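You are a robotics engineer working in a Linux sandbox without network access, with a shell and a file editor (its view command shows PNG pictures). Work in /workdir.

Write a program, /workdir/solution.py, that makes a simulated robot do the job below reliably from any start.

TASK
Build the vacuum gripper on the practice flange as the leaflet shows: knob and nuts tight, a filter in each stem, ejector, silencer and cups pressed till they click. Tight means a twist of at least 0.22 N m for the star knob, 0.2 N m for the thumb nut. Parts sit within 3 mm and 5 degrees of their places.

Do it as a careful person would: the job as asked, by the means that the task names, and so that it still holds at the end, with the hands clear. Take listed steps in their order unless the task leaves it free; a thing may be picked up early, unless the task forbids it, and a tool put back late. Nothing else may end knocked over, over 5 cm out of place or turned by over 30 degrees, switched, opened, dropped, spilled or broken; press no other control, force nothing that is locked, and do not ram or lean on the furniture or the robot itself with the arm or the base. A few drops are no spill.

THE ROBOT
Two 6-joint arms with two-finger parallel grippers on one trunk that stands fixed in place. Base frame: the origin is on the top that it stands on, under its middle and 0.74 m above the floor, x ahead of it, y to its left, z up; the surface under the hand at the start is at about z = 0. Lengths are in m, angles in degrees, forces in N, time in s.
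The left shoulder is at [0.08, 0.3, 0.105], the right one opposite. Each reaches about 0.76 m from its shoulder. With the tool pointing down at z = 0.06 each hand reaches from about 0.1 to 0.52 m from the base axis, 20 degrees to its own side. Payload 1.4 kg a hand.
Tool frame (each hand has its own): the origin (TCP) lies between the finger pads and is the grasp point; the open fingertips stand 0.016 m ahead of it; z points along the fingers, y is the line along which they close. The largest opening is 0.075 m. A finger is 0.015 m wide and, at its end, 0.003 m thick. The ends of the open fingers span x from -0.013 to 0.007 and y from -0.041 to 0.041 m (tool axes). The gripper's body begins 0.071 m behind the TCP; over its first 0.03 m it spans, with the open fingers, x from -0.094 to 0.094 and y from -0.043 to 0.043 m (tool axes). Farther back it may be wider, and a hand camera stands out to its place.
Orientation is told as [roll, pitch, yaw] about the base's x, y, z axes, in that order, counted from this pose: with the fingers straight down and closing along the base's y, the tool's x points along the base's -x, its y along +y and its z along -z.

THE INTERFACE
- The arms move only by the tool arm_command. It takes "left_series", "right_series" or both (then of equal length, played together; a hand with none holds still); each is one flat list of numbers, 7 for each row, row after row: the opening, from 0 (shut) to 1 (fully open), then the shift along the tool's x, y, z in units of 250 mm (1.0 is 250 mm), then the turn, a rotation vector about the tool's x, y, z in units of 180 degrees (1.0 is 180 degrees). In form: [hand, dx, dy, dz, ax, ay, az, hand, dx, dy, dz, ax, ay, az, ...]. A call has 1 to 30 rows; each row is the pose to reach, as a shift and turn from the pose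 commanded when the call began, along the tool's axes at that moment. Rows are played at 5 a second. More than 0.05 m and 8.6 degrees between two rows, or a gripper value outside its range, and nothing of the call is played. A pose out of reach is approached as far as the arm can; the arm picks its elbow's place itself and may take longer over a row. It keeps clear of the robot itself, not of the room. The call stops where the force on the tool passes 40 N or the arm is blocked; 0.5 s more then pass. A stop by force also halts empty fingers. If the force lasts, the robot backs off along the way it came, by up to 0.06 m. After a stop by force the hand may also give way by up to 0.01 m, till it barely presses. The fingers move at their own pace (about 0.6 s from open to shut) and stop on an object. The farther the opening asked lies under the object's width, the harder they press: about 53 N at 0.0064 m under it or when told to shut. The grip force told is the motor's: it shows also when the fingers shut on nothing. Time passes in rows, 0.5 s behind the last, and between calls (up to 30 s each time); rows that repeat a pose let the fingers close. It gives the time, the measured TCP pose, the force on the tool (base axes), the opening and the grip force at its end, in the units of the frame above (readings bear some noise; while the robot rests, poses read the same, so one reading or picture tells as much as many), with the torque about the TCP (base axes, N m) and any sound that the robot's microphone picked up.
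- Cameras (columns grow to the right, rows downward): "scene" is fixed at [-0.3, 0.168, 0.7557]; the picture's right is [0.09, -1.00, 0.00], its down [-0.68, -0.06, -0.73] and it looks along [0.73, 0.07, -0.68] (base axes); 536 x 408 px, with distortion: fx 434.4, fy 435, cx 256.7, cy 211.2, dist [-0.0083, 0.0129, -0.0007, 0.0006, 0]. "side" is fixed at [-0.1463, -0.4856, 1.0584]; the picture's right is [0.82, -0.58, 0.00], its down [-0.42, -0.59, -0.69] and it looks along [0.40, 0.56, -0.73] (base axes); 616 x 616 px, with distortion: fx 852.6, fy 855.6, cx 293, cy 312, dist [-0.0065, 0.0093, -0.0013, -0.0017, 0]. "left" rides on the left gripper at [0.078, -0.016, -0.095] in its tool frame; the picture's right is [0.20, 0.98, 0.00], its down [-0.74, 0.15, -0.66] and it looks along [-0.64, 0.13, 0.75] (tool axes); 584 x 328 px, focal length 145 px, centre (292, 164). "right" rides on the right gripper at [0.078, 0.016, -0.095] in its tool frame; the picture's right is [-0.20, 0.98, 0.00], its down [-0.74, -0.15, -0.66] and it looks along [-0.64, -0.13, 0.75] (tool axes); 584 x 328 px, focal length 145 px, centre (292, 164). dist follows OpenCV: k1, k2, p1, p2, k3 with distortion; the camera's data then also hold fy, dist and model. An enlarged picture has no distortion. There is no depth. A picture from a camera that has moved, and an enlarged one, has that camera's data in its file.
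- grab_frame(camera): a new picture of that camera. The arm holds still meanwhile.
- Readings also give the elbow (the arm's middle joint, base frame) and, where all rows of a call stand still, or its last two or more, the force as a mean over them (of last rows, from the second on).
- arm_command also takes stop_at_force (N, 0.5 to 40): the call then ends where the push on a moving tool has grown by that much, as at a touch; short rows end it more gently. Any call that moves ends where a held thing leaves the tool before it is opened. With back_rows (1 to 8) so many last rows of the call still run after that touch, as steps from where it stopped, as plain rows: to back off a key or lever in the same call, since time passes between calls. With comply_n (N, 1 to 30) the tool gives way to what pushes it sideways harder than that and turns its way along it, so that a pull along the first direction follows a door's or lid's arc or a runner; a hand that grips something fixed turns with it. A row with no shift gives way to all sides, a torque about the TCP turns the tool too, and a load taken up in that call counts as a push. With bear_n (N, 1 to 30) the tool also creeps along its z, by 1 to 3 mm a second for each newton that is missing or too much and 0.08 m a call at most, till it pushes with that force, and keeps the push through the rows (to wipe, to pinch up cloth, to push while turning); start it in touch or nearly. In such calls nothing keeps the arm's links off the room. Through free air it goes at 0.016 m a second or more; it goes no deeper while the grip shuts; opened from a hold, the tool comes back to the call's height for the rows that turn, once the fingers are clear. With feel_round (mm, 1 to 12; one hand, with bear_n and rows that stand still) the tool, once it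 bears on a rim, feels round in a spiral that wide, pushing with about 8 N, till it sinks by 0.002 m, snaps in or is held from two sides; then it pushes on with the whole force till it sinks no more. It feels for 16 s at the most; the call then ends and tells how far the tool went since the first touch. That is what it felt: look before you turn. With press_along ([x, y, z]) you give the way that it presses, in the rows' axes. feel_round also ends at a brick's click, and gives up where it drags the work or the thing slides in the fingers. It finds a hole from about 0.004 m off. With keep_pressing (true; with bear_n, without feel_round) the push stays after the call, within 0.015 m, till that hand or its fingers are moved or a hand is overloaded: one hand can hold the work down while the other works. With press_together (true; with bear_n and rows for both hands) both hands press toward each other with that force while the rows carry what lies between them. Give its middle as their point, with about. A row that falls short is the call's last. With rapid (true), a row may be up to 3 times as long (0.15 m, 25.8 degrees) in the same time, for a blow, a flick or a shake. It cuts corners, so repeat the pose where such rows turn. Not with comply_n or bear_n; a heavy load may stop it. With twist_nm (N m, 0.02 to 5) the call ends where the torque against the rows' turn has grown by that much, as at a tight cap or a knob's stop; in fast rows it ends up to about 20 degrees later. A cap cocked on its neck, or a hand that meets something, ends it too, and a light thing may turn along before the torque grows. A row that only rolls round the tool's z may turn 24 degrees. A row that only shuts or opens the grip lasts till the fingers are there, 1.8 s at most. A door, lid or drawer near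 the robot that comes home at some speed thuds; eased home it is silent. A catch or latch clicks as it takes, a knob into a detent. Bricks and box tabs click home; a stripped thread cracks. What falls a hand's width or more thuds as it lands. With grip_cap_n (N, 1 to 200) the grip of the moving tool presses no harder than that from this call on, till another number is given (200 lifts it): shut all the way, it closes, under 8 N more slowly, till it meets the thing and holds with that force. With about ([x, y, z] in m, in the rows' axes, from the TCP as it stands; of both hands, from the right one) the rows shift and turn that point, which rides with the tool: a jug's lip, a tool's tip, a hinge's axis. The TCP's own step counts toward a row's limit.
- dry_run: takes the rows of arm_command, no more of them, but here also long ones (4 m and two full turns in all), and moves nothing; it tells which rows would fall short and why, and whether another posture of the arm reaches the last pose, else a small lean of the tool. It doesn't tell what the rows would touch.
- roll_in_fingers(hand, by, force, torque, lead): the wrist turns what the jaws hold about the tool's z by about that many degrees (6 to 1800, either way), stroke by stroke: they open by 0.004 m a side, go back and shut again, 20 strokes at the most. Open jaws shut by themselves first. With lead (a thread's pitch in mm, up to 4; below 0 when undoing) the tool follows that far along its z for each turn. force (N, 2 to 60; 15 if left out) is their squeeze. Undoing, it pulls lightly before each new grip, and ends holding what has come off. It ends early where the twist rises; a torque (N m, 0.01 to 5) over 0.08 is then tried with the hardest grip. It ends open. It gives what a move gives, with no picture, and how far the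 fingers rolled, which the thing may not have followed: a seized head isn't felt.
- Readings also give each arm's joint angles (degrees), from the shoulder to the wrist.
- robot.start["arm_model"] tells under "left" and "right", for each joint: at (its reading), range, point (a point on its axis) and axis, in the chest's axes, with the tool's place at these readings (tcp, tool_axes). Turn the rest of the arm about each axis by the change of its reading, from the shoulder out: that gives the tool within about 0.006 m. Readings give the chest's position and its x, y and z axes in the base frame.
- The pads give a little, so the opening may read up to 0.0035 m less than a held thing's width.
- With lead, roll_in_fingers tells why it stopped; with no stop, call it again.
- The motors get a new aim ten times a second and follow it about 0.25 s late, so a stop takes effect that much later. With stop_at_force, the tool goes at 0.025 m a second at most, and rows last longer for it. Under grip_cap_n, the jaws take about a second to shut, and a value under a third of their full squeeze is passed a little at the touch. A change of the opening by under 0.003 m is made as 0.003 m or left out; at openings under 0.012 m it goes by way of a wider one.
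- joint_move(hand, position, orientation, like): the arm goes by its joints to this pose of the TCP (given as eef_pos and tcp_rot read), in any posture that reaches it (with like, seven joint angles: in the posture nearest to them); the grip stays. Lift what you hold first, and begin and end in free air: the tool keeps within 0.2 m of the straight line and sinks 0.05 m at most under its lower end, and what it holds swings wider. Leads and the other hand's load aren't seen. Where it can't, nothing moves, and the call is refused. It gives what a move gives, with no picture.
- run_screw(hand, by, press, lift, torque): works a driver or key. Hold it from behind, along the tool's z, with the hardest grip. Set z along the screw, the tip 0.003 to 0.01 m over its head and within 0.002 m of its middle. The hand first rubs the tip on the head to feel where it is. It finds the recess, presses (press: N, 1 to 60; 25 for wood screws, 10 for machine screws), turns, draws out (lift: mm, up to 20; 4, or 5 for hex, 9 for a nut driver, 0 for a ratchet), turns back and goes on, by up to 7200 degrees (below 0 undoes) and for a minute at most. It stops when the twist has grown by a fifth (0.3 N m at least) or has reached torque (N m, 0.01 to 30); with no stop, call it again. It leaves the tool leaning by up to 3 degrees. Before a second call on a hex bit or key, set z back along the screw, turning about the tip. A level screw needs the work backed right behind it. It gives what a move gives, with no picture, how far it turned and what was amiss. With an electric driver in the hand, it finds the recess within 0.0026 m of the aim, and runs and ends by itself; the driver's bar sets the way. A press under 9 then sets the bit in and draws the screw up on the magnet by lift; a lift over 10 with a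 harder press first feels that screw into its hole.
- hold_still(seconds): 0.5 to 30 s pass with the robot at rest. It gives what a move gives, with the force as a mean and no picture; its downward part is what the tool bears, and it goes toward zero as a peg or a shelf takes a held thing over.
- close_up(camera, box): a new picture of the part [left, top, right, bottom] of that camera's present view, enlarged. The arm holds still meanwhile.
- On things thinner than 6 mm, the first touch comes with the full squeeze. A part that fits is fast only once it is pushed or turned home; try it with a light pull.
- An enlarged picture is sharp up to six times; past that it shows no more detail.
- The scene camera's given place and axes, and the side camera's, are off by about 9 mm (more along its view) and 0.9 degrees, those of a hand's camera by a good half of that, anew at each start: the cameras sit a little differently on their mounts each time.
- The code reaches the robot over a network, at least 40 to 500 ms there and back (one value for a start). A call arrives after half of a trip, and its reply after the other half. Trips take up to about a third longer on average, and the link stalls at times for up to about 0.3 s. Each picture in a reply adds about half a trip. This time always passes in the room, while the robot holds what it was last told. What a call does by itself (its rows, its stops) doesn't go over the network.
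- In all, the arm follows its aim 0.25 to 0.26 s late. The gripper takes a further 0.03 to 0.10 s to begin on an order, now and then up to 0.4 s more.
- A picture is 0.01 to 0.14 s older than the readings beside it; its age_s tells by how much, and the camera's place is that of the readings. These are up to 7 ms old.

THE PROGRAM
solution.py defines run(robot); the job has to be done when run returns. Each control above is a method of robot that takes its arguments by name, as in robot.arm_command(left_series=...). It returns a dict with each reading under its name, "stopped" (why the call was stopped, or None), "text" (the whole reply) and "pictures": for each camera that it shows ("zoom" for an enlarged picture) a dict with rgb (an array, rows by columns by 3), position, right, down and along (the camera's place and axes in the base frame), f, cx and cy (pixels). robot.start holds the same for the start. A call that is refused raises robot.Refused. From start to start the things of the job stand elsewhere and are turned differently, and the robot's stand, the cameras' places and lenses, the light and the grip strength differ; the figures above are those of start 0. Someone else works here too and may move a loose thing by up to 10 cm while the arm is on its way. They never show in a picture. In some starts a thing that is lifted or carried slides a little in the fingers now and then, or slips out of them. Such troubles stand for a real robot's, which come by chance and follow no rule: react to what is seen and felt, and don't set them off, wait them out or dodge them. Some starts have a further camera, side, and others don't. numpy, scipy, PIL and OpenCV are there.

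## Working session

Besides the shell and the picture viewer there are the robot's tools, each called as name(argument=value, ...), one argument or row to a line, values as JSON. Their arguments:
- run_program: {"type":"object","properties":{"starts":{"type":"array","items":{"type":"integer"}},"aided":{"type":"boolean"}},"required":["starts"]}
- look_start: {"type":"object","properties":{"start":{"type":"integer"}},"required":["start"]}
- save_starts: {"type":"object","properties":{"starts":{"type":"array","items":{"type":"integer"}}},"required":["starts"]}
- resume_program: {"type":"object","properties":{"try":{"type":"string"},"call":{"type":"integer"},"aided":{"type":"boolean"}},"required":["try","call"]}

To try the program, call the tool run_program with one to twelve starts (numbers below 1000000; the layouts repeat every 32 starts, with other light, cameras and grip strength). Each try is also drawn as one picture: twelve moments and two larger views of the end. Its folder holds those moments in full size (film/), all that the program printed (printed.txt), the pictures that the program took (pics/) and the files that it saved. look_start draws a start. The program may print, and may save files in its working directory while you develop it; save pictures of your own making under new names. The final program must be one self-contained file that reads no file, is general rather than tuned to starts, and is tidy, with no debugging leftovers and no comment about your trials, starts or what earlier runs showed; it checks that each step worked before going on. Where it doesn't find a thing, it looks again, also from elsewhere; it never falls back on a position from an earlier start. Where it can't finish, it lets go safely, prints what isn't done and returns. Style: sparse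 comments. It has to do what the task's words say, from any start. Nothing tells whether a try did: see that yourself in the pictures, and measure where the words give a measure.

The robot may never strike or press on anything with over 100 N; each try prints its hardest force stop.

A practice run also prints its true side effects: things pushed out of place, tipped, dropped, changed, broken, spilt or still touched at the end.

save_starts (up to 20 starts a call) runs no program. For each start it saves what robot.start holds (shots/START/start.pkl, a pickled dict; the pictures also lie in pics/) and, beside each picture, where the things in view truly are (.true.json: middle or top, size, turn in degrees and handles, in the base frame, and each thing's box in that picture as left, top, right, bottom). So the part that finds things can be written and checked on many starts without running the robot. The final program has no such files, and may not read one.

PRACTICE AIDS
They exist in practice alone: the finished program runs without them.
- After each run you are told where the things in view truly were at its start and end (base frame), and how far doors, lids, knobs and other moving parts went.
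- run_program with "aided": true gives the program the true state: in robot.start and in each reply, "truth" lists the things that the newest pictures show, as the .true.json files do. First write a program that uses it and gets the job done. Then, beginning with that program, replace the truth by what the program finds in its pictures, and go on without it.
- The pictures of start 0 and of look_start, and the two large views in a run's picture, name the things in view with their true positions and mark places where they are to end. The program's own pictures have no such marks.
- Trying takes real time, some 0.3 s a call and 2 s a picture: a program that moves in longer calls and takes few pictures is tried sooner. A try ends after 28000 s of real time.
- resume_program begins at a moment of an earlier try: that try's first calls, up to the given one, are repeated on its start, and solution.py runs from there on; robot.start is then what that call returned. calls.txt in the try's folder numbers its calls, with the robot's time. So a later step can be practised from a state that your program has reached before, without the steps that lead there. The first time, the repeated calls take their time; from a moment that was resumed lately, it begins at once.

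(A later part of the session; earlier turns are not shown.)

```bash
cd /workdir; cat src/skills.py
```

```text
# ---------------------------------------------------------------- handling one part

STATIONS = [(0, -0.03), (0.2, 0.03), (-0.25, -0.05), (0.16, -0.15), (-0.27, 0.12), (0.36, -0.08), (0, -0.2), (0.4, 0.08),
            (-0.42, 0), (0.36, -0.25), (-0.25, -0.2), (0, 0.12)]
PECKS = np.array([(0, 0)] * 3 + [(1.1, 0), (-1.1, 0), (0, 1.1), (0, -1.1), (1.5, 1.5), (-1.5, -1.5), (1.5, -1.5), (-1.5, 1.5)]) * MM
SEEN, UNSEEN = 0.45, 0.3


def in_hand(along, swing):
    """Spread of a held part: it may sit off along the pads (mm) and swing between them (degrees)."""
    return np.diag([along * MM, 0.3 * MM, along * MM, *np.radians([0.5, swing, 0.5])])


class Worker:
    """One arm that finds, takes and fits parts."""

    def __init__(self, cell, arm):
        self.cell, self.arm = cell, arm
        self.fitted, self.pockets, self.home, self.leaflet_fit = cell.all('flange'), list(POCKETS), None, 0.33

    def bodies(self, *but):
        return [t.body() for t in self.cell.things if t not in but and t is not self.arm.held]

    def loose(self, kind=None):
        return [t for t in self.cell.things if kind in (None, t.kind) and t not in self.fitted and t is not self.arm.held]

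    def go(self, T, width=None):
        if width is not None:
            self.arm.grip = width / OPENING
        self.arm.play(Room(self.arm, self.bodies()).route(self.arm.joints(T)))

    def look(self, part, margin=0.025, camera=None, play=None):
        """The part's support in a close-up, or None if too little of it shows."""
        if play is None:
            play = in_hand(3, 5) if part is self.arm.held else spread(5, 0.3, 0.2, 4 * (part.kind in OBLONG))
        at, radius = apply(part.T, part.shape.top * UP / 2), part.shape.radius if camera else min(part.shape.radius, 0.05)
        suspect = part.parent if part.parent in self.loose('tray') else part
        if suspect is not part:
            play = spread(4, 0, 0, 2)
        return self.cell.look(camera or self.arm.camera, at, radius + margin, suspect=suspect, play=play).get(part)

    def overlook(self, p, height=0.14):
        """Takes the hand's camera to where it sees a point."""
        arm, room = self.arm, Room(self.arm, self.bodies())
        ahead = rz(arm.bearing(p))[:, 0]
        for back, tilt in itertools.product((0.02, 0.06, -0.04, 0.1, 0.15, 0.2, 0.25, 0.3), np.radians([5, 20, 35, -10])):
            T = pose(p * [1, 1, 0] - back * ahead + height * UP, tool_axes(arm.bearing(p), tilt))
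            if room.strain(T, OPENING, limit=0.2) < 0.2:
                return self.go(T, OPENING)
        raise Trouble('a place cannot be overlooked')

    def lacking(self):
        return [kind for kind, (count, *_) in STOCK.items() if len(self.cell.all(kind)) < count]

    def restock(self):
        for tray in self.cell.all('tray'):
            for kind, at in self.pockets:
                if all(np.linalg.norm(t.local[:3, 3] - np.array(at) * MM) > 0.01 for t in self.cell.things if t.parent is tray):
                    self.cell.add(kind, pose(np.array(at) * MM), tray, spread(0.4, 0.2, 0.2))

    def scan(self, camera):
        """Looks over a camera's whole view, drops what has gone and takes in what is new."""
        cell = self.cell
        view = cell.snap(camera)
        seen = cell.match(view)
        if self.leaflet_fit < 0.6:
            fit, T = find_leaflet(view, self.fitted[0])
            note('leaflet', camera.name, '%.2f' % fit, T is not None and show(T))
            if fit > self.leaflet_fit:
                self.leaflet_fit, cell.leaflets = fit, [T]
        for thing in self.loose():
            if thing.parent is None and seen.get(thing, 1) < UNSEEN and view.free(view.project(thing.p)):
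                support = self.look(thing, camera=camera)
                if support is not None and support < UNSEEN:
                    note('gone', thing.kind, show(thing.T))
                    cell.forget(thing)
        for kind in self.lacking():
            view.T = camera.T
            for T in candidates(cell, view, kind, STOCK[kind][0] + 2):
                if kind in self.lacking() and confirm(cell, camera, kind, T):
                    note('found', kind, camera.name, show(cell.things[-1].T))
                    self.restock()

    def search(self, near=None):
        """Looks for what is lacking, from one place after another."""
        flange = self.cell.all('flange')[0]
        for p in [near] * (near is not None) + [apply(flange.T, [x, y, 0]) for x, y in STATIONS]:
            if not self.lacking():
                return
            try:
                self.overlook(p)
            except Trouble as trouble:
                note('no view', trouble)
                continue
            for camera in [self.arm.camera] + self.cell.fixed:
                if self.lacking() or len(self.cell.leaflets) > 1:
                    self.scan(camera)

    def lose(self, part):
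        place, tray = part.p, part.parent if part.parent in self.loose('tray') else None
        self.cell.forget(part)
        if tray and (self.look(tray, camera=self.arm.camera) or 0) < SEEN:
            self.cell.forget(tray)
        self.search(place)
        raise Trouble(f'the {part.kind} was not where it had been')

    def take(self, part, hold):
        """Comes down on a part and shuts the fingers on it."""
        arm, sizes, before = self.arm, PARTS[part.kind], part.p
        self.go(raised(part.T @ hold, HOVER), sizes.opening)
        support = self.look(part, 0.055)
        if (support or 0) < UNSEEN and (self.look(part) or 0) < UNSEEN and part not in self.fitted:
            self.lose(part)
        if np.linalg.norm(part.p - before) > 0.012:
            raise Trouble(f'the {part.kind} has shifted')
        arm.line(raised(part.T @ hold, 0.027))
        arm.settle(raised(part.T @ hold, 0.025), 0.003, 1)
        self.look(part)
        arm.line(part.T @ hold)
        arm.settle(part.T @ hold, 0.0015)
        note('take', part.kind, gap(arm.T, part.T @ hold)[:3] * 1e3, arm.force)
        arm.set_width(0, grip_cap_n=15 if part.kind == 'cup' else 200)
        if not 0.75 * sizes.width < arm.width < sizes.width + 0.006:
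            raise Trouble(f'the fingers missed the {part.kind}')
        self.home = Seat(part.kind, part.local, part.parent, sizes.entry if part.parent else 0.0)
        self.home.grip = Grip(0, hold)
        local = inv(arm.T) @ part.T
        square = rot(np.cross(local[:3, :3] @ hold[:3, 1], [0, 1, 0]))
        self.cell.belief.attach(part, arm.tool, pose(local[:3, 3] * [1, 0, 1], square @ local[:3, :3]), in_hand(1.2, 1.5))
        arm.held = part
        note('took', part.kind, arm.width, show(part.local))

    def lift(self, part):
        arm = self.arm
        arm.line(raised(arm.T, 0.015), 0.005)
        arm.rise(HOVER - 0.015)
        if self.home.parent in self.loose('tray'):
            self.pockets = [p for p in self.pockets if np.linalg.norm(np.array(p[1]) * MM - self.home.local[:3, 3]) > 0.01]
            self.cell.belief.loosen(self.home.parent, spread(0.3, 0, 0, 0.1))
        self.look(part)
        note('lifted', show(part.local), arm.force)

    def insert(self, part, seat):
        """Lowers the held part into its seat, lined up by eye; where it meets a rim, it tries again a little aside."""
        arm, entry = self.arm, seat.entry
        rest = PARTS[part.kind].rest if seat.final else 0.0

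        def over(height, aside=(0, 0)):
            T = seat.T @ pose(R=rz(seat.grip.turn)) @ inv(part.local)
            return pose(rz(math.atan2(T[1, 1], T[0, 1]) - math.pi / 2) @ [*aside, height]) @ T

        def depth():
            note('  at', show(inv(seat.T) @ part.T), arm.force)
            return part.p[2] - seat.p[2]

        self.go(over(entry + APPROACH))
        self.look(part, 0.06)
        for attempt, aside in enumerate(PECKS):
            if entry:
                arm.line(over(entry + 0.007, aside))
                arm.settle(over(entry + 0.005, aside), 0.001, 1)
                for camera in self.cell.fixed if attempt == 1 or part.kind in OBLONG else ():
                    self.look(part, camera=camera)
                for _ in range(2):
                    self.look(part)
                    if arm.off(over(entry + 0.005, aside)) < 0.0007:
                        break
                    arm.settle(over(entry + 0.005, aside), 0.0007)
                depth()
                arm.line(over(entry - 0.010, aside), 0.0025)
                if depth() > entry - 0.004:
                    continue
            arm.line(over(rest - 0.005, aside), 0.003)
            if depth() < rest + 0.0025 or not entry:
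                return arm.line(raised(arm.T, -0.002))
        arm.line(over(entry + 0.02))
        raise Trouble(f'the {part.kind} does not go in')

    def leave(self, seat):
        """From here on the held part counts as standing in the seat."""
        part, self.arm.held = self.arm.held, None
        oblong = part.kind in OBLONG
        if seat.parent:
            local = seat.local @ pose(R=rz(seat.grip.turn))
            height = np.clip(part.p[2] - seat.p[2], 0, PARTS[part.kind].rest if seat.final else 0)
            self.cell.belief.attach(part, seat.parent, raised(local, height), spread(0.4, 2, 1, 1.2 * oblong))
        else:
            self.cell.belief.attach(part, None, pose([*part.p[:2], seat.p[2]], rz(yaw_of(part.T))), spread(3, 0.3, 0.2, 2 * oblong))

    def let_go(self, kind):
        self.arm.set_width(PARTS[kind].opening)
        self.arm.rise(0.035)

    def screw(self, seat):
        """Runs the gripped part down its thread, stroke by stroke, and tightens it."""
        arm, part, grip = self.arm, seat.part, seat.grip
        (pitch, tight), opening = THREADS[part.kind], PARTS[part.kind].opening
        hold = inv(part.local)
        self.leave(seat)

        def at(angle, push=0.0):
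            return arm.joints(raised(seat.T @ pose(R=rz(grip.turn - angle)) @ hold, part.local[2, 3] - seat.local[2, 3] - push))

        def arc(a, b, push=0.0):
            return [at(angle, push) for angle in (*np.linspace(a, b, 2 + int(abs(b - a) / 0.13))[1:], b)]

        def turned():
            y = (seat.T @ pose(R=rz(grip.turn)) @ hold)[:3, 1]
            return (math.atan2(y[1], y[0]) - math.atan2(arm.T[1, 1], arm.T[0, 1]) + 1) % (2 * math.pi) - 1

        snug = False
        for stroke in range(round(9 * 2 * math.pi / grip.stroke) + 4):
            angle, twists = 0.0, []
            if not snug:
                snug = arm.play(arc(0, grip.stroke, 0.001), twist_nm=0.25) or arm.twist(seat.p) > 0.25
                angle = turned()
            while snug and angle < grip.stroke - (0.07 if twists else min(1.0, grip.stroke / 2)):
                angle += 0.07
                arm.play([at(angle)] * 2)
                twists.append(arm.twist(seat.p))
                if np.mean(([0] + twists)[-2:]) > tight or len(twists) >= 10 and np.mean(twists[-6:]) > 0.73 * tight:
                    note('tight', np.array(twists))
                    return arm.play([at(turned())])
                snug = len(twists) < 6 or np.mean(twists[-4:]) > 0.12
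            note('stroke', stroke, '%.0f' % math.degrees(angle), snug, '%.2f' % arm.twist(seat.p), np.array(twists), arm.force, arm.width, show(part.local))
            part.local[2, 3] = max(seat.local[2, 3], part.local[2, 3] - pitch * angle / (2 * math.pi))
            self.cell.belief.loosen(part, spread(0, 0.3))
            if twists:
                arm.play([at(turned())])
            arm.set_width(opening)
            hold = grip.hold
            arm.play(arc(angle, 0)[1::2] + [at(0)] * 2, rapid=True)
            if stroke % 5 < 2:
                self.look(part, play=spread(0.3, 3, 1))
                arm.play([at(0)] * 2)
            arm.set_width(0)
            if arm.width < 0.75 * PARTS[part.kind].width:
                raise Trouble(f'the fingers missed the {part.kind}')
        raise Trouble(f'the {part.kind} does not get tight')

    def press(self, seat):
        """Presses the gripped part home; if it slides in the fingers instead, their tips press on its top."""
        arm, part, cell = self.arm, seat.part, self.cell
        self.leave(seat)
        cell.heard.clear()
        arm.set_width(0, grip_cap_n=200)
        arm.press(seat.p)
        if not cell.clicked():
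            self.let_go(part.kind)
            self.look(part, play=spread(0.5, 3, 2))
            hold = seat.grip.hold
            tips = pose(part.p + (part.shape.top - PARTS[part.kind].floor) * UP, rz(yaw_of(part.T))) @ hold
            arm.set_width(0.026 if part.kind == 'cup' else 0.004)
            arm.settle(raised(tips, 0.006), 0.001)
            arm.line(raised(tips, -0.006 if part.kind == 'cup' else -0.002), 0.002)
            arm.press(seat.p)
            arm.rise(0.012)
        if not cell.clicked():
            raise Trouble(f'the {part.kind} does not click')

    def drag(self, keeper, way):
        """Hooks a keeper that lies too far to be gripped and draws it nearer."""
        arm = self.arm

        def hook(height):
            return hook_pose(arm, hook_point(arm, keeper) + height * UP, *way.angles)

        self.go(nudged(hook(0.05), np.r_[-0.03 * rz(arm.bearing(keeper.p))[:, 0], 0, 0, 0]), 0.03)
        if (self.look(keeper, 0.07) or 0) < UNSEEN and (self.look(keeper, 0.03) or 0) < UNSEEN:
            self.lose(keeper)
        way = plan_drag(arm, keeper, self.bodies(keeper), way.play / 2)
        if not way:
            raise Trouble('the keeper cannot be hooked')
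        arm.set_width(0)
        arm.line(hook(0.022))
        arm.settle(hook(0.02), 0.001, 1)
        self.look(keeper, 0.04)
        arm.settle(hook(0.015), 0.001)
        arm.line(hook(0), 0.004)
        dip, shift = 0.0, (hook_point(arm, keeper) - way.tips[0]) * [1, 1, 0]
        for tip in way.tips[1:]:
            arm.line(nudged(eased(arm, way.tips[0], tip, *way.angles), np.r_[shift - dip * UP, 0, 0, 0]), 0.007)
            dip = np.clip(dip + 0.6 * (apply(arm.T, HOOK)[2] - tip[2]), 0, 0.006)
            note('  drawn', tip * 1e3, apply(arm.T, HOOK) * 1e3, arm.force)
        arm.line(nudged(arm.T, np.r_[-0.012 * arm.T[:3, 2] + 0.004 * UP, 0, 0, 0]), 0.004)
        arm.rise(0.04)
        self.cell.forget(keeper)
        self.search(way.end[:3, 3])
```

```bash
cd /workdir; cat src/job.py src/dbg.py src/y.py src/z.py
```

```text
# ---------------------------------------------------------------- the job

STEMS = [(i * STEM_AT[0], j * STEM_AT[1]) for i, j in CORNERS]
STUDS = [(-STUD_AT, 0), (STUD_AT, 0)]

# The leaflet's steps: the part, its places on the frame and its height over the frame's underside (mm).
STEPS = [('frame', [(0, 0)], 0), ('knob', [(0, 0)], FRAME_THICK), ('stem', STEMS, FRAME_THICK), ('keeper', STUDS, FRAME_THICK + COLLAR),
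         ('nut', STUDS, FRAME_THICK + COLLAR + KEEPER_THICK), ('silencer', [(-PORT_AT, 0)], FRAME_THICK),
         ('ejector', [(PORT_AT, 0)], FRAME_THICK), ('filter', STEMS, FRAME_THICK + 28), ('cup', STEMS, FRAME_THICK + 32)]
ORDER = [kind for kind, *_ in STEPS]
FETCH = ('keeper', 'cup', 'knob', 'nut', 'stem', 'filter', 'keeper')


def find_flange(cell):
    cameras = [arm.camera for arm in cell.arms] + cell.fixed
    views = [cell.view(camera, cell.robot.start['pictures'][camera.name]) for camera in cameras]
    for inward in (0, 35, -25, None):
        for view in views:
            for T in candidates(cell, view, 'flange', 3):
                if confirm(cell, view.camera, 'flange', T):
                    return cell.things[-1]
        if inward is not None:
            for arm in cell.arms:
                arm.play([np.radians([-SIDE[arm.hand] * inward, -10, 95, 85, 0, 0])] * 2)
            views = (cell.snap(camera) for camera in cameras)
    raise Trouble('the flange is nowhere to be seen')


def park(arm):
    """Folds an arm up, and turns it outward if there is room."""
    folded = np.r_[arm.aim[0], TUCKED[1], 0]
    arm.play([np.r_[arm.aim[0], TUCKED[1, 0], arm.aim[2:]], folded])
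    room = Room(arm, [t.body() for t in arm.cell.things])
    way = np.linspace(folded, np.r_[SIDE[arm.hand] * math.pi / 2, folded[1:]], 12)
    if all(room.crowding(q, arm.tool.model(q), OPENING, (0.08, 0.08)) < 0.1 for q in way):
        arm.play(way[-1:])


class Builder(Worker):
    def __init__(self, cell, flange):
        super().__init__(cell, min(cell.arms, key=lambda arm: arm.away(flange.p)))
        self.seats = []
        for kind, places, z in STEPS:
            seats = [Seat(kind, pose(np.array([x, y, FLANGE_TOP + z]) * MM), flange, PARTS[kind].entry, True) for x, y in places]
            self.seats += sorted(seats, key=lambda seat: -self.arm.away(seat.p))

    def prepare(self):
        arm = self.arm
        park(next(a for a in self.cell.arms if a is not arm))
        self.overlook(apply(self.fitted[0].T, [0, -0.12, 0]))
        for width in (0.05, OPENING):
            arm.set_width(width)
            self.cell.look(arm.camera, apply(arm.T, [-0.01, 0, 0]), 0.055, things=arm.fingers)
        self.search()

    def ahead(self, part, seat):
        """The bodies that will stand around when a part is due for a seat."""
        step = ORDER.index(seat.kind)
        return ([t.body() for t in self.cell.things if t is not part and (t in self.fitted or t.kind not in ORDER[:step + 1])]
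                + [Body(s.kind, s.T) for s in self.seats if s is not seat and not s.part and ORDER.index(s.kind) <= step])

    def move(self, part, seat):
        self.take(part, seat.grip.hold)
        self.lift(part)
        self.insert(part, seat)

    def set_aside(self, part, seat, reserved=()):
        """Stands a part where it can be taken to its seat from. False if there is no such place."""
        now, then = self.bodies(part), self.ahead(part, seat)
        limits = [limit for limit in (0.6, 0.85) if taking_cost(self.arm, part.kind, part.T, now, limit) < math.inf]
        spots = limits and free_spots(self.arm, part, now + [Body(s.kind, s.T) for s in self.seats] + list(reserved))[:30]
        for limit, T in itertools.product(limits, spots):
            spot = Seat(part.kind, T)
            if plan(self.arm, T, seat, then, then, 0.6).cost < math.inf:
                spot.grip = plan(self.arm, part.T, spot, now, now, limit)
                if spot.grip.cost < math.inf:
                    note('set aside', part.kind, show(part.T), '->', show(T), '%.2f' % spot.grip.cost)
                    self.move(part, spot)
                    self.leave(spot)
                    self.let_go(part.kind)
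                    self.look(part)
                    return True
        return False

    def out_of_reach(self, part):
        """Whether a part could not be taken from where it stands once it is due."""
        seat = next(s for s in self.seats if s.kind == part.kind and not s.part)
        then = self.ahead(part, seat)
        return plan(self.arm, part.T, seat, then, then, 0.65).cost == math.inf

    def make_room(self):
        """Fetches the parts that lie too far, or that the growing gripper would put out of the hand's reach."""
        for kind in FETCH:
            seat = next(s for s in self.seats if s.kind == kind)
            for _ in range(8):
                parts = sorted(self.loose(kind), key=lambda t: self.arm.away(t.p))
                if not any(self.out_of_reach(t) and self.bring_near(t, seat) for t in parts):
                    break

    def choose(self, seat):
        """A part for the seat, brought within reach if need be; sets the seat's grip."""
        for _ in range(4):
            if not self.loose(seat.kind):
                self.search()
                self.restock()
            parts = sorted(self.loose(seat.kind), key=lambda t: self.arm.away(t.p))
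            if not parts:
                raise Trouble(f'no {seat.kind} is to be seen')
            for limit in (0.7, 0.95):
                grips = [plan(self.arm, t.T, seat, self.bodies(t), self.bodies(t), limit) for t in parts]
                seat.grip, part = min(zip(grips, parts), key=lambda pair: pair[0].cost)
                if seat.grip.cost < math.inf:
                    note('chose', part.kind, show(part.T), 'cost %.2f tilt %.0f' % (seat.grip.cost, 180 - math.degrees(lean_of(seat.grip.hold))), 'stroke %.0f' % math.degrees(seat.grip.stroke))
                    return part
                if limit < 0.9 and any(self.bring_near(t, seat) for t in parts):
                    break
            else:
                break
        raise Trouble(f'no {seat.kind} can be brought to its place')

    def bring_near(self, part, seat):
        return self.set_aside(part, seat) or part.kind == 'keeper' and self.draw_near(part)

    def draw_near(self, keeper):
        """Drags a keeper, or clears the frame out of its way. False if neither can be done."""
        for play in (18, 0):
            way = plan_drag(self.arm, keeper, self.bodies(keeper), play)
            if way:
                note('drag', show(keeper.T), '->', show(way.end), np.degrees(way.angles), play)
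                self.drag(keeper, way)
                return True
            for frame in self.loose('frame'):
                way = plan_drag(self.arm, keeper, self.bodies(keeper, frame), play)
                lane = way and [Body('keeper', pose(tip, way.end[:3, :3] @ rz(turn))) for tip in way.tips for turn in (0, 1.5)]
                if way and self.set_aside(frame, self.seats[0], lane):
                    return True
        return False

    def inspect(self, seat):
        """Checks that the part stands in its seat; the seats above it then go by it."""
        part, play = seat.part, spread(1, 4, 3, 2 * (seat.kind in OBLONG))
        support = self.look(part, 0.03, play=play) or 0
        if support < SEEN:
            self.overlook(seat.p, seat.p[2] + 0.09)
            support = max(self.look(part, camera=camera, play=play) or 0 for camera in [self.arm.camera] + self.cell.fixed)
        miss = inv(seat.T) @ part.T
        note('inspect', part.kind, '%.2f' % support, show(miss))
        if support < UNSEEN or np.linalg.norm(miss[:3, 3]) > 0.0028 or lean_of(miss) > 0.07:
            if support < UNSEEN or part.kind not in THREADS:
                self.fitted.remove(part)
                seat.part = None
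            if support < UNSEEN:
                self.lose(part)
            raise Trouble(f'the {part.kind} does not sit right')
        local = pose([*part.local[:2, 3], seat.local[2, 3]], rz(yaw_of(part.local)))
        self.cell.belief.attach(part, seat.parent, local, spread(0.25, 0.15, 0.2, 0.8 * (seat.kind in OBLONG)))
        for above in self.seats[self.seats.index(seat) + 1:]:
            if part.kind == 'frame' or part.kind == 'stem' and np.linalg.norm((above.p - seat.p)[:2]) < 0.005:
                above.local, above.parent = inv(seat.T @ pose(R=rz(seat.grip.turn))) @ above.T, part

    def fill(self, seat):
        arm = self.arm
        if not seat.part:
            if seat is self.seats[0]:
                self.make_room()
            part = self.choose(seat)
            self.move(part, seat)
            seat.part = part
            self.fitted.append(part)
            if seat.kind in SNAPS and not arm.can_press(arm.T, seat.p):
                self.leave(seat)
                self.let_go(seat.kind)
                hold = pressing_hold(arm, part, self.bodies())
                note('regrip', hold is not None and show(hold))
                if hold is not None:
                    seat.grip = seat.grip._replace(hold=hold)
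        if not arm.held:
            self.take(seat.part, seat.grip.hold)
        if seat.kind in THREADS:
            self.screw(seat)
        elif seat.kind in SNAPS:
            self.press(seat)
        else:
            self.leave(seat)
        self.let_go(seat.kind)
        if seat.kind == 'knob':
            self.cell.belief.loosen(seat.parent, spread(0.2, 0, 0, 1.5))
        self.inspect(seat)
        seat.done = True

    def recover(self, seat):
        """Frees the hand after a mishap: a part that is still held goes back to where it came from."""
        arm = self.arm
        part, arm.held = arm.held, None
        arm.play([arm.aim] * 2)
        if part and arm.width < 0.6 * PARTS[part.kind].width:
            self.cell.forget(part)
        elif part:
            arm.held = part
            try:
                if part is not seat.part:
                    arm.rise(0.03)
                    self.insert(part, self.home)
            finally:
                self.leave(seat if part is seat.part else self.home)
        arm.set_width(max(arm.width + 0.008, PARTS[seat.kind].opening))
        arm.rise(0.04)

    def build(self):
        for seat in self.seats:
            checkpoint(self, seat)
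            for _ in range(6):
                if seat.done:
                    break
                try:
                    self.fill(seat)
                except Trouble as trouble:
                    print(f'{seat.kind}: {trouble}')
                    note('TROUBLE', trouble)
                    seat.failed.append(seat.grip.tilt)
                    with contextlib.suppress(Trouble):
                        self.recover(seat)
            if not seat.done:
                raise Trouble(f'the {seat.kind} could not be fitted')

    def withdraw(self):
        arm = self.arm
        arm.play(Room(arm, self.bodies()).route(np.r_[arm.aim[0], TUCKED[0], 0]), OPENING)


def run(robot):
    cell, builder = Cell(robot), None
    try:
        builder = Builder(cell, find_flange(cell))
        builder.prepare()
        builder.build()
        print('The gripper is built.')
    except Trouble as trouble:
        missing = [seat.kind for seat in builder.seats if not seat.done] if builder else ORDER
        print(f'Giving up: {trouble}. Not fitted: {", ".join(missing)}.')
    if builder:
        with contextlib.suppress(Trouble):
            builder.withdraw()


import pickle, sys, types, os, time, traceback
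np.set_printoptions(precision=2, suppress=True, linewidth=250)
LOG, NOTES, KEEP = [], None, True


def note(*a):
    print(f'[{SPY.n} {SPY.clock:.0f}]', *a, file=NOTES, flush=True)


class Spy:
    def __init__(self, robot):
        self.robot, self.n, self.start, self.Refused, self.truth, self.clock = robot, 0, robot.start, robot.Refused, {}, 0
        self.text = open('texts.txt', 'w')

    def __getattr__(self, name):
        def call(**a):
            r = getattr(self.robot, name)(**a)
            self.n += 1
            self.clock = r.get('clock', self.clock)
            if KEEP:
                slim = {k: v for k, v in r.items() if k != 'pictures'}
                slim['pictures'] = {c: dict(p, rgb=cv2.imencode('.png', p['rgb'])[1]) for c, p in (r.get('pictures') or {}).items()}
                LOG.append((self.n, name, a, slim))
            if r.get('truth'): self.truth = r['truth']
            lines = [l for l in r['text'].split('\n') if not l.startswith(('left_', 'right_', 'chest', 'clock', 'truth', 'left joints', 'right joints'))]
            print(self.n, r.get('clock'), name, {k: v for k, v in a.items() if 'series' not in k}, r['stopped'], ' | '.join(lines)[:600], file=self.text, flush=True)
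            if r.get('heard') or r['stopped']: note('HEARD' if r.get('heard') else 'STOP', r.get('heard'), r['stopped'])
            return r
        return call


class Dump(pickle.Pickler):
    def persistent_id(self, o):
        if isinstance(o, Spy): return ('spy', '')
        if isinstance(o, Shape): return ('shape', [k for k, v in SHAPES.items() if v is o][0])
        if isinstance(o, type) and globals().get(o.__name__) is o: return ('class', o.__name__)


class Load(pickle.Unpickler):
    def persistent_load(self, p):
        return SPY if p[0] == 'spy' else SHAPES[p[1]] if p[0] == 'shape' else globals()[p[1]]


def checkpoint(builder, seat):
    if seat.done: return
    for c in builder.cell.belief.nodes:
        if isinstance(c, Camera): c.lens.rgb = c.lens.image = c.lens.blocked = None; c.lens.slopes = {}
    if KEEP:
        with open(f'ck_{SPY.n}.pkl', 'wb') as f: Dump(f).dump(builder)
    note('=====', seat.kind, builder.seats.index(seat), 'real %.0f' % (time.time() - T0), 'cpu %.0f' % time.process_time())


def restore(run, n):
    SPY.n = n
    return Load(open(f'/workdir/runs/{run}/ck_{n}.pkl', 'rb')).load()


def draw(fit, things):
    name = ' '.join(f'{t.kind[:4]}{int(s * 100)}/{n}' for t, s, n in zip(things, fit.support, fit.count) if n >= 12)
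    note('   look', fit.view.camera.name, name, 'x2 %.0f' % (fit.x @ fit.x), '' if fit.sound() else 'UNSOUND')
    if not KEEP: return
    os.makedirs('fits', exist_ok=True)
    im = cv2.resize(fit.view.rgb[:, :, ::-1].copy(), None, fx=1.5, fy=1.5, interpolation=cv2.INTER_CUBIC)
    uv = fit.samples()[0]
    found = getattr(fit, 'found', [])
    for u, f in zip(uv, found if len(found) == len(uv) else np.zeros(len(uv), bool)):
        cv2.circle(im, tuple(int(x) for x in np.round(((u + 0.5) * 1.5 - 0.5) * 16)), 10, (0, 255, 255) if f else (255, 0, 255), -1, cv2.LINE_AA, 4)
    cv2.putText(im, f'{SPY.n} {name}', (4, 16), 0, 0.5, (0, 0, 255), 1)
    k = 0
    while os.path.exists(f'fits/{SPY.n:04d}_{k}.jpg'): k += 1
    cv2.imwrite(f'fits/{SPY.n:04d}_{k}.jpg', im)


def show(T):
    return f'{np.round(T[:3, 3] * 1e3, 1)} {np.round(np.degrees(Rotation.from_matrix(T[:3, :3]).as_euler("xyz")), 1)}'


main = run


def run(robot):
    global SPY, NOTES, T0
    NOTES, SPY, T0 = open('notes.txt', 'w'), Spy(robot), time.time()
    try:
        main(SPY)
    except Exception:
        print(traceback.format_exc()[-1500:])
    finally:
        pickle.dump(LOG, open('log.pkl', 'wb'))
        print('calls', SPY.n, 'real', round(time.time() - T0), 'cpu', round(time.process_time()))


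FETCH = ('keeper',)
def main(robot):
    cell = Cell(robot); b = Builder(cell, find_flange(cell)); b.prepare(); checkpoint(b, b.seats[0])
    for _ in range(3):
        try:
            b.make_room(); break
        except Trouble as t:
            print(t); note('TROUBLE', t); b.recover(b.seats[7])
    print('left out of reach:', [(t.kind, show(t.T)) for t in b.loose('keeper') if t.kind in PARTS and b.out_of_reach(t)])
    b.withdraw()


def main(robot):
    cell = Cell(robot); b = Builder(cell, find_flange(cell)); b.prepare(); arm = b.arm
    ks = sorted(b.loose('keeper'), key=lambda t: arm.away(t.p)); k = ks[1]
    room = Room(arm, b.bodies(*ks, *b.loose('frame'))); start = hook_point(arm, k); print(start, arm.away(start))
    for slew, roll in itertools.product([0, -12, 12, -24], [-60, 60, -78, 78, -92, 92, -105, 105]):
        out = []
        for tilt in range(60, 75, 2):
            T = hook_pose(arm, start, *np.radians([slew, tilt, roll])); q = arm.tool.joints_for(T)
            low = placed(T, room.sole)
            out.append('--' if q is None else '%.2f(e%.0f l%.0f)' % (room.strain(T, 0), np.degrees(q[2]), (low[:, 2] - low[:, 3]).min() * 1e3))
        print(slew, roll, *out)
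    print(np.degrees(hook_angles(room, start))); print(plan_drag(arm, k, b.bodies(*ks, *b.loose('frame')), 0))
```

```bash
cd /workdir; cat sim.py all.sh rp.py; ls runs | tail -40
```

```text
"""Offline stand-in for the robot: sliced rendering, ideal contacts. python3 sim.py [mock] [slip] starts..."""
import sys, os, pickle, time, types, math, numpy as np, cv2
os.environ.setdefault('OMP_NUM_THREADS','1'); cv2.setNumThreads(1)
FILES=('kin','shapes','vision','world','room','arm','find','plan','skills','job','dbg')+tuple(os.environ.get('X','').split())
src=''.join(open(f'/workdir/src/{n}.py').read() for n in FILES)
allf=f'/tmp/all_{os.getpid()}.py'; open(allf,'w').write(src)
g={'__name__':'sol'}; exec(compile(src,allf,'exec'),g)
globals().update({k:v for k,v in g.items() if k not in('run','main','__name__','load','draw','note')})
lay=pickle.load(open('/workdir/lay.pkl','rb')); found=pickle.load(open('/workdir/found.pkl','rb'))
COL={'dark':(48,48,50),'blue':(40,90,175),'green':(25,125,70),'yellow':(190,145,30),'wood':(170,120,70),'red':(190,30,30),'any':(135,130,125),
     'white':(240,238,236),'light':(190,188,170),'hole':(12,12,16),None:(50,50,52)}
TABLE=(196,195,188)
def slices(shape,kind):
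    out=[]
    for s in shape.solids:
        zs=np.linspace(s.z0,s.z1,2+int((s.z1-s.z0)/(0.0004 if s.z1-s.z0<0.06 and not isinstance(s,Slab) else 0.001)))
        for z in zs:
            a=np.linspace(0,2*np.pi,28,endpoint=False)
            if isinstance(s,Round): r=np.interp(z,s.z,s.r); P=np.c_[s.x+r*np.cos(a),s.y+r*np.sin(a),z+0*a]
            elif isinstance(s,Slab):
                a=a+0.01; P=np.c_[s.centre[0]+np.sign(np.cos(a))*(s.half[0]-s.corner)+s.corner*np.cos(a),s.centre[1]+np.sign(np.sin(a))*(s.half[1]-s.corner)+s.corner*np.sin(a),z+0*a]
            else:
                x0,x1,y0,y1=(np.interp(z,s.z,q) for q in s.sides); P=np.repeat([[x0,y0,z],[x1,y0,z],[x1,y1,z],[x0,y1,z]],7,0)
            c=np.array(COL[s.cue] if s.cue or kind not in('stem','silencer','ejector') else COL['any'])*(1.0 if z==zs[-1] else 0.8)
            out.append((P,c,z))
    for k,(cue,P,_,_) in enumerate(shape.marks):
        if cue=='any' and kind!='keeper': continue
        top=max(P[0,2],0.04 if kind=='stem' else 0)
        P=P[np.linspace(0,len(P)-1,28).astype(int)]; out.append((P,np.array((150,150,145) if cue=='any' else COL[cue]),top+1e-5*(k+1)))
    return np.array([o[0] for o in out]),np.array([o[1] for o in out]),np.array([o[2] for o in out])
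SL={k:slices(v,k) for k,v in SHAPES.items() if k not in('wall','leaflet','plinth')}
class Obj:
    def __init__(s,kind,T): s.kind,s.T,s.seat,s.h,s.tight,s.click,s.shape=kind,T,None,0,0,False,SHAPES[kind]
    p=property(lambda s:s.T[:3,3])
class Refused(Exception): pass
class Hand: pass
def Tz(c,yaw,z): return pose([c[0],c[1],z],rz(math.radians(yaw)))
class Sim:
    Refused=Refused
    def __init__(s,n,mock,flags=()):
        s.rng=rng=np.random.default_rng(n); s.mock=mock; s.flags=flags; n%=32; s.t=0; s.events=[]; s.pics=0; s.worst={}
        L=lay[n]; st=s.st=pickle.load(open(f'/workdir/shots/{n}/start.pkl','rb')); s.objs=[]
        F=pose(L['flange'][:3,3]*[1,1,0],rz(yaw_of(L['flange']))); s.flange=Obj('flange',F); s.objs.append(s.flange)
        for t in L['things']:
            k={'gripper frame':'frame','keeper plate':'keeper','star knob':'knob','suction cup':'cup'}.get(t['name'])
            if k: s.objs.append(Obj(k,Tz(t['centre'],t['yaw'],0.012 if k=='keeper' else 0)))
        rid=[t for t in L['things'] if t['name'] in('cup stem','filter')]; yaw=[t['yaw'] for t in rid if t['name']=='cup stem'][0]
        c=np.mean([t['centre'] for t in rid],0); T=Tz(c,yaw,0)@pose([0.024,0,0]); s.tray=Obj('tray',T); s.objs.append(s.tray)
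        for k,at in POCKETS: s.objs.append(Obj(k,T@pose(np.array(at)*MM)))
        nuts=[T[:3,3] for k,T in found.get(n,[]) if k=='nut'] or [apply(F,p) for p in ({5:[(0.18,-0.15,0),(0.3,-0.16,0)],20:[(0.24,-0.16,0),(0.36,-0.13,0)]}[n])]
        for p in nuts: s.objs.append(Obj('nut',pose(p*[1,1,0])))
        s.seats=[(k,F@pose(np.array([x,y,FLANGE_TOP+z])*MM)) for k,pl,z in STEPS for x,y in pl]
        s.leaflet=pickle.load(open('/workdir/leaf.pkl','rb'))[n]
        e=0 if mock else 1; s.hands={}
        for h in SIDE:
            H=s.hands[h]=Hand(); H.name=h; H.cmd=pose(st[h+'_eef_pos'],rpy_to_R(st[h+'_tcp_rot'])); H.q=inverse(h,H.cmd); H.width=0.0749; H.held=None; H.force=np.zeros(3); H.twist=0; H.hook=None
            H.tool=Tool(h,H.cmd,H.q); x=rng.normal(size=30)*e; x[24:]=0; H.tool.correct(H.tool.first_spread()@x*0.8); H.T=H.tool.T
            H.mount=inv(H.cmd)@View(st['pictures'][h]).T; H.true_mount=nudged(H.mount,e*rng.normal(size=6)*np.diag(spread(3,3,0.35,0.35)))
            H.sag=e*np.radians([0,0.6,0.4,0.3,0,0]); H.cmd=forward(h,H.q-H.sag)
        s.fixed={c:nudged(View(st['pictures'][c]).T,e*rng.normal(size=6)*np.diag(spread(5,5,0.5,0.5))) for c in('side','scene') if c in st['pictures']}
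        s.start=s.reply(); s.start['pictures']={c:s.picture(c) for c in st['pictures']}
    def event(s,*a):
        s.events.append(f'[{g["SPY"].n+1}] '+' '.join(map(str,a))); g['note']('SIM',*a)
    def picture(s,cam,box=None):
        p=s.st['pictures'][cam]; h,w=p['rgb'].shape[:2]; f,cx,cy=p['f'],p['cx'],p['cy']
        if box: k=min(w/(box[2]-box[0]),h/(box[3]-box[1])); f,cx,cy=f*k,(cx-box[0])*k,(cy-box[1])*k
        if cam in s.hands: H=s.hands[cam]; told,T=forward(cam,H.q)@H.mount,H.T@H.true_mount
        else: told,T=View(p).T if False else pose(p['position'],np.array([p['right'],p['down'],p['along']]).T),s.fixed[cam]
        out=dict(position=told[:3,3],right=told[:3,0],down=told[:3,1],along=told[:3,2],f=f,cx=cx,cy=cy)
        if s.mock: out['rgb']=np.full((h,w,3),190,np.uint8); return out
        im=np.empty((2*h,2*w,3),np.uint8); im[:]=TABLE; back=inv(T); polys=[]
        bodies=[(o.kind,o.T) for o in s.objs]
        for H in s.hands.values(): bodies+=[('finger+',H.T@pose([0,H.width/2,0])),('finger-',H.T@pose([0,-H.width/2,0])),('palm',H.T)]
        for kind,B in bodies:
            P,col,z=SL[kind]; C=apply(back@B,P); uv=(C[...,:2]/np.maximum(C[...,2:],1e-3)*f+[cx,cy])*2-0.5
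            ok=(C[...,2].min(1)>0.01)&(uv.max(1)>0).all(1)&(uv.min(1)<[2*w,2*h]).all(1)
            hz=B[2,3]+z*B[2,2]
            mid=uv.mean(1,keepdims=True); d=uv-mid; uv=mid+d*np.maximum(0,1-0.5/(np.linalg.norm(d,axis=2,keepdims=True)+1e-6))
            polys+=[(hz[i],np.clip(uv[i]*16,-5e5,5e5).round().astype(np.int32),col[i].tolist()) for i in np.flatnonzero(ok)]
        for H in s.hands.values():
            if H.name==cam: continue
            for b in np.vstack(link_balls(H.name,H.q)):
                C=apply(back,b[:3])
                if C[2]>0.1: a=np.linspace(0,6.28,16)[:,None]; polys.append((b[2],np.clip((((C[:2]+0.85*b[3]*np.hstack([np.cos(a),np.sin(a)]))/C[2]*f+[cx,cy])*2-0.5)*16,-5e5,5e5).astype(np.int32),(70,70,72)))
        polys.sort(key=lambda p:p[0])
        for _,uv,c in polys: cv2.fillConvexPoly(im,uv,c,8,4)
        im=cv2.GaussianBlur(cv2.resize(im,(w,h),interpolation=cv2.INTER_AREA).astype(np.float32),(0,0),0.7)+s.rng.normal(0,2,(h,w,1)).astype(np.float32)
        out['rgb']=im.clip(0,255).astype(np.uint8); return out
    def joint_move(s,hand,**k): H=s.hands[hand]; H.cmd=forward(hand,H.q); return s.reply()
    def grab_frame(s,camera): s.t+=0.4; s.pics+=1; return dict(pictures={camera:s.picture(camera)},text='',stopped=None)
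    def close_up(s,camera,box): s.t+=0.4; s.pics+=1; return dict(pictures={'zoom':s.picture(camera,box)},text='',stopped=None)
    def reply(s,**k):
        r=dict(stopped=None,text='',clock=round(s.t,1),pictures={})
        for h,H in s.hands.items():
            T=forward(h,H.q); q=np.degrees(H.q); z=SIDE[h]
            r.update({h+'_eef_pos':T[:3,3].tolist(),h+'_tcp_rot':Rotation.from_matrix(T[:3,:3]@DOWN.T).as_euler('xyz',degrees=True).tolist(),
                      h+'_wrist_force':H.force.tolist(),h+'_wrist_torque':[0,0,H.twist+s.rng.normal()*0.05],h+'_gripper_width':H.width,h+'_gripper_force':0,
                      h+'_joint angles':[-z*q[0],q[1],0,q[2],q[3],90+z*q[4],z*q[5]]})
        r.update(k); return r
    def holes(s,o): return [(T,PARTS[k].entry,True) for k,T in s.seats if k==o.kind]+[(s.tray.T@pose(np.array(at)*MM),0.01,False) for k,at in POCKETS if k==o.kind]
    def support(s,o,T):
        for S,entry,final in s.holes(o):
            d=np.linalg.norm((T[:3,3]-S[:3,3])[:2])
            if o.seat is not None and np.allclose(S,o.seat):
                if T[2,3]>S[2,3]+entry+0.002: o.seat=None
                else: return S[2,3]+o.h
            if d<0.02 and T[2,3]>S[2,3]-0.015:
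                turn=abs(wrap(yaw_of(T)-yaw_of(S))); turn=min(turn,np.pi-turn) if o.kind=='keeper' else turn if o.kind=='frame' else 0
                if d<(0.004 if o.kind=='cup' else 0.0015) and turn<0.04 and lean_of(T)<0.1:
                    if T[2,3]<S[2,3]+entry: o.seat=S; o.h=PARTS[o.kind].rest if final else 0; o.final=final; return S[2,3]+o.h
                    return S[2,3]
                return S[2,3]+entry
        return min(-o.shape.bottom+(0.012 if o.kind=='keeper' and getattr(o,'rest',True) else 0),1)
    def place(s,H,q):
        H.q=q; H.tool.set_reading(forward(H.name,q),q); H.T=H.tool.T
    def row(s,H,cmd,grip,o_,last):
        qc=inverse(H.name,cmd)
        if qc is None or (qc<LOW-0.03).any() or (qc>HIGH+0.03).any(): s.event('out of reach',None if qc is None else np.degrees(qc).round()); return 'out of reach'
        H.cmd=cmd; fr=FRICTION; qc=qc+H.sag; before=H.T; qc=H.qf=qc if last else qc+0.3*np.clip(getattr(H,'qf',qc)-qc,-0.04,0.04)
        s.place(H,qc+np.clip(getattr(H,'free',H.q)-qc,-fr,fr)); H.free=H.q; H.force=np.zeros(3); o=H.held; stop=None; press=None
        if o:
            T=H.T@H.local; pen=s.support(o,T)-T[2,3]
            if o.seat is not None and o.final and o.kind in THREADS:
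                if o.h<PARTS[o.kind].rest-0.0005 and pen<-0.012: s.event('pulled on thread')
                d=-wrap(math.atan2(H.T[1,1],H.T[0,1])-math.atan2(before[1,1],before[0,1]))
                if o.h>0: o.h=max(0,o.h-d*THREADS[o.kind][0]/2/np.pi); H.twist=0.03
                elif d>0.01: o.tight=min(0.75,o.tight+d*0.8); H.twist=o.tight; stop='the torque grew' if o.tight>o_.get('twist_nm',9) else None
                elif d<-0.02: H.twist=0
            press=o
        else:
            pen=0; tip=apply(H.T,[0,0,0.013])
            for b in s.objs:
                if b.kind in SNAPS and b.seat is not None and H.width<2*b.shape.radius-0.008 and np.linalg.norm((tip-b.p)[:2])<0.008: pen=b.p[2]+b.shape.top-tip[2]; press=b
            tip=apply(H.T,HOOK); pen=max(pen,-tip[2]-0.001)
        if pen>0:
            H.force=np.array([0,0,pen*520]); q=inverse(H.name,raised(forward(H.name,H.q),pen*0.8)); T=H.T; s.place(H,q); H.T=raised(T,pen)
            if press and press.kind in SNAPS and press.seat is not None and press.final and not press.click and H.force[2]>14 and not (o and 'weak' in s.flags): press.click=True; s.heard='snap'
        if o:
            o.T=H.T@H.local
            if o.seat is not None: o.T=pose([*o.seat[:2,3],o.seat[2,3]+o.h if o.kind in THREADS and o.h<PARTS[o.kind].rest else o.T[2,3]],o.T[:3,:3])
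            if o.kind=='keeper' and o.T[2,3]>0.03: o.rest=False
            if 'slide' in s.flags and o.seat is None and s.rng.random()<0.004: H.local=nudged(H.local,np.r_[s.rng.normal()*0.002,0,0.002,0,s.rng.normal()*0.07,0]); s.event('(slide)',o.kind)
        want=grip*OPENING
        if o and want>PARTS[o.kind].width+0.001: s.drop(H)
        if not H.held:
            for b in s.objs:
                if b.kind in PARTS and want<PARTS[b.kind].width<=H.width+0.002:
                    tip=apply(H.T,[0,0,0.012]); L=apply(inv(H.T),[*b.p[:2],tip[2]])
                    if b.p[2]-0.004<min(apply(H.T,[[-0.0064,0,0.013],[0.0055,0,0.013]])[:,2])<b.p[2]+min(b.shape.top,0.04)-0.003 and abs(L[0])<0.012 and abs(L[1])<H.width/2 and not(b.kind in('frame','keeper','stem') and b.seat is not None and b.final and any(x.seat is not None and x.final and x.p[2]>b.p[2] and np.linalg.norm((x.p-b.p)[:2])<0.004 for x in s.objs)):
                        H.held=b; H.local=inv(H.T)@b.T; H.local[1,3]=0; want=PARTS[b.kind].width
                        if b.kind in('frame','keeper'): c=H.local[:3,1 if b.kind=='frame' else 0]; H.local[:3,:3]=rot(np.cross(c,[0,np.sign(c[1]),0]))@H.local[:3,:3]
                        break
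            H.width=want
        tip=apply(H.T,HOOK)
        if not H.held and H.width<0.003:
            if H.hook is None:
                for b in s.objs:
                    for k in(-1,1):
                        if b.kind=='keeper' and tip[2]<b.p[2]+0.004 and np.linalg.norm((apply(b.T,[0,k*0.05,0])-tip)[:2])<0.009: H.hook=(b,tip.copy())
            elif tip[2]>H.hook[0].p[2]+0.009: H.hook=None
            else:
                b,t0=H.hook; d=(b.p-tip)*[1,1,0]; far=np.linalg.norm(tip-t0)
                if np.linalg.norm(d)>0.06: b.T=pose(tip*[1,1,0]+0.06*unit(d)+UP*(b.p[2] if far<0.1 else 0),rz(math.atan2(d[1],d[0])+np.pi/2)); b.rest=b.p[2]>0.005
        s.watch(H,press)
        return stop
    def drop(s,H):
        o,H.held=H.held,None; z=s.support(o,o.T); H.twist=0
        if o.seat is not None: o.T=pose(o.seat[:3,3]+o.h*UP,o.seat[:3,:3] if o.kind in OBLONG else np.eye(3))
        else:
            if o.T[2,3]-z>0.006 or z>0.025: s.event('DROPPED',o.kind,show(o.T))
            o.T=pose([*o.p[:2],z],rz(yaw_of(o.T)))
    def watch(s,H,but):
        other=[x for x in s.hands.values() if x is not H][0]
        furn=[Body('plinth',pose(foot(h)*[1,1,0])) for h in SIDE]+[Body('leaflet',s.flange.T@s.leaflet@LEAFLET),Body('wall',s.flange.T@WALL)]
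        dummy=types.SimpleNamespace(hand=H.name); dummy.cell=types.SimpleNamespace(furniture=lambda:furn,arms=[types.SimpleNamespace(balls=lambda:np.vstack([*link_balls(other.name,other.q),placed(other.T,body_balls(other.name))]))])
        objs=[o for o in s.objs if o is not H.held and o is not but and not(H.hook and o is H.hook[0]) and not(H.width<0.003 and o.kind=='keeper' and np.linalg.norm(o.p-H.T[:3,3])<0.075)]
        room=Room(dummy,objs); names=[o.kind for o in objs+furn for _ in o.shape.solids]; names+=['robot']*(len(room.sizes)-len(names))
        fin=FINGER_BALLS+[0,H.width/2,0,0]; fin=placed(H.T,np.vstack([fin,fin*[1,-1,1,1]])); body=np.vstack([placed(H.T,body_balls(H.name)),link_balls(H.name,H.q)[1]])
        groups=[('finger',fin),('body',body)]
        if H.held and H.held.seat is None and all(np.linalg.norm((H.held.p-S[:3,3])[:2])>0.008 for S,_,_ in s.holes(H.held)): P=apply(H.held.T,H.held.shape.points); groups.append(('load',np.c_[P,0*P[:,0]]))
        for what,B in groups:
            G=room.gaps(B).min(1); k=G.argmin()
            if G[k]<(0.004 if what=='body' else -0.0003):
                key=(what,names[k],int(s.t/15))
                if key not in s.worst: s.event('touch',what,names[k],'%.1f'%(G[k]*1e3),'held' if H.held else '',H.held and H.held.kind)
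                s.worst[key]=1
        if (body[:,2]-body[:,3]).min()<0.002 and ('table',int(s.t/15)) not in s.worst: s.worst['table',int(s.t/15)]=1; s.event('touch body table')
    def arm_command(s,left_series=None,right_series=None,**o):
        H=s.hands['left' if left_series else 'right']; rows=np.array(left_series or right_series).reshape(-1,7); c0=H.cmd; last=c0; k=3 if o.get('rapid') else 1; s.heard=None
        assert 1<=len(rows)<=30 and (rows[:,0]>=0).all() and (rows[:,0]<=1).all()
        Ts=[c0@pose(r[1:4]*0.25,rot(r[4:]*np.pi)) for r in rows]
        for T in Ts:
            d=gap(last,T); last=T
            if np.linalg.norm(d[:3])>0.05*k or np.linalg.norm(d[3:])>math.radians(8.6)*k: raise Refused(f'row too long {d}')
        s.t+=0.8; stop=None; w=H.width
        for r,T in zip(rows,Ts):
            s.t+=0.2; stop=s.row(H,T,r[0],o,T is Ts[-1])
            if stop: H.cmd=forward(H.name,H.q); break
        if abs(w-H.width)>0.002 and len(rows)<3: s.t+=0.5
        if 'move' in s.flags and not H.held and s.t>60:
            for b in s.objs:
                if b.kind in('cup','knob','nut','frame') and b.seat is None and not hasattr(b,'moved') and np.linalg.norm(b.p-H.T[:3,3])<0.09 and H.T[2,3]>0.05:
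                    b.moved=1; room=Room(types.SimpleNamespace(hand='left',cell=types.SimpleNamespace(furniture=lambda:[],arms=[])),[x for x in s.objs if x is not b])
                    for _ in range(30):
                        T=pose(b.p+np.r_[s.rng.uniform(-0.07,0.07,2),0],b.T[:3,:3])
                        if room.clearance(apply(T,b.shape.points)).min()>0.03 and apply(inv(s.flange.T),T[:3,3])[1]>-0.22: b.T=T; s.event('(moved)',b.kind); break
        return s.reply(stopped=stop,heard=s.heard)
    def result(s):
        bad=[k for k,S in s.seats if not any(o.kind==k and o.seat is not None and np.allclose(o.seat,S) and o.h<0.001 and (k not in THREADS or o.tight>0.25) and (k not in SNAPS or o.click) for o in s.objs)]
        return bad
def mock_vision(sim):
    def match(cell,view,suspect=None,play=None,things=None):
        out={}
        for t in things or cell.in_view(view,0.3):
            near=[o for o in sim.objs if o.kind==t.kind and np.linalg.norm(o.p-t.p)<0.015]
            out[t]=1.0*bool(near) if not things else 1.0
            if near:
                T=near[0].T; a=yaw_of(t.T)-yaw_of(T); a=round(a/np.pi)*np.pi if t.kind in OBLONG else a
                T=T@pose(R=rz(a)); t.local=T if t.parent is None else inv(t.parent.T)@T
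        return out
    def cands(cell,view,kind,most=4):
        return [o.T for o in sim.objs if o.kind==kind and all(np.linalg.norm(o.p-t.p)>0.015 for t in cell.all(kind)) and view.free(view.project(o.p))]
    g['Cell'].match=match; g['candidates']=cands; g['confirm']=lambda cell,camera,kind,T: cell.add(kind,T.copy(),None,spread(1))
if __name__=='__main__':
    flags=[a for a in sys.argv[1:] if not a.isdigit()]
    for n in [int(a) for a in sys.argv[1:] if a.isdigit()]:
        d=f'/tmp/s/{n}'; os.system(f'rm -rf {d}; mkdir -p {d}'); os.chdir(d); t0=time.time()
        g['KEEP']='keep' in flags; sim=Sim(n,'mock' in flags,flags)
        if sim.mock: mock_vision(sim)
        g['find_leaflet']=lambda view,flange:(0.9,sim.leaflet)
        print(f'--- {n}',flush=True); g['run'](sim)
        N=open('notes.txt').read()
        print(f'{n}: sim {sim.t:.0f}s pics {sim.pics} aside {N.count("set aside")} drags {N.count("] drag [")} troubles {N.count("TROUBLE")} BAD {sim.result()}',sim.events[:12],flush=True)
#!/bin/bash
# all.sh "flags" layouts...
export OMP_NUM_THREADS=1; cd /workdir; f=$1; shift; a=(); b=(); i=0
for n in "$@"; do if ((i++%2)); then b+=($n); else a+=($n); fi; done
python3 sim.py $f ${a[@]} > /tmp/a.txt 2>&1 & python3 sim.py $f ${b[@]} > /tmp/b.txt 2>&1; wait
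cat /tmp/a.txt /tmp/b.txt | grep -v "^---\|^calls\|is built" | uniq -c | cut -c5-420
"""Replays a run from a checkpoint with its own solution.py; returns the module's globals for hooks."""
import sys, os, pickle, cv2, numpy as np, types, io
class End(BaseException): pass
def load(run, patch=lambda s:s):
    d=f'/workdir/runs/{run}'
    LOG={n:(nm,a,r) for n,nm,a,r in pickle.load(open(d+'/log.pkl','rb'))}
    os.makedirs('/tmp/rp/'+run,exist_ok=True); os.chdir('/tmp/rp/'+run)
    m=types.ModuleType('solution'); sys.modules['solution']=m; g=m.__dict__
    exec(compile(patch(open(d+'/solution.py').read()),'s','exec'),g)
    def rows(a): return len(a.get('left_series',a.get('right_series',[])))//7
    class Fake:
        Refused=RuntimeError; start={}
        def __getattr__(s,name):
            def call(**a):
                if g['SPY'].n+1 not in LOG: raise End
                nm,aa,r=LOG[g['SPY'].n+1]
                if nm!=name: print('diverged',g['SPY'].n+1,nm,name); raise End
                return dict(r,pictures={c:dict(p,rgb=cv2.imdecode(p['rgb'],1)) for c,p in r['pictures'].items()})
            return call
    def shake(n):
        if n not in LOG or LOG[n][0]!='arm_command': return False
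        a=LOG[n][1]; s=np.array(a.get('left_series',a.get('right_series'))).reshape(-1,7)
        if len(s)<11: return False
        d=np.diff(s[-11:,4:],axis=0); return ((d[:7]*d[1:8]).sum(1)<0).all()
    g['Arm'].off=lambda self,T: 1.0 if shake(g['SPY'].n+1) else 0.0
    g['SPY']=g['Spy'](Fake()); g['NOTES']=open('notes.txt','w'); g['KEEP']=False; g['T0']=0
    cks=sorted(int(f[3:-4]) for f in os.listdir(d) if f.startswith('ck_'))
    return g,LOG,cks
032_start0
033_start0
034_start0
035_start0
036_start0
037_start0
038_start0
038_start1
038_start21
038_start3
038_start6
038_start9
039_start32
039_start35
039_start36
039_start42
040_start0
041_start64
041_start67
041_start70
041_start71
041_start75
041_start76
041_start80
041_start84
041_start85
041_start88
041_start89
041_start94
042_start71
042_start88
042_start94
043_start3
043_start35
044_start14
044_start22
044_start27
044_start46
044_start88
044_start94
```

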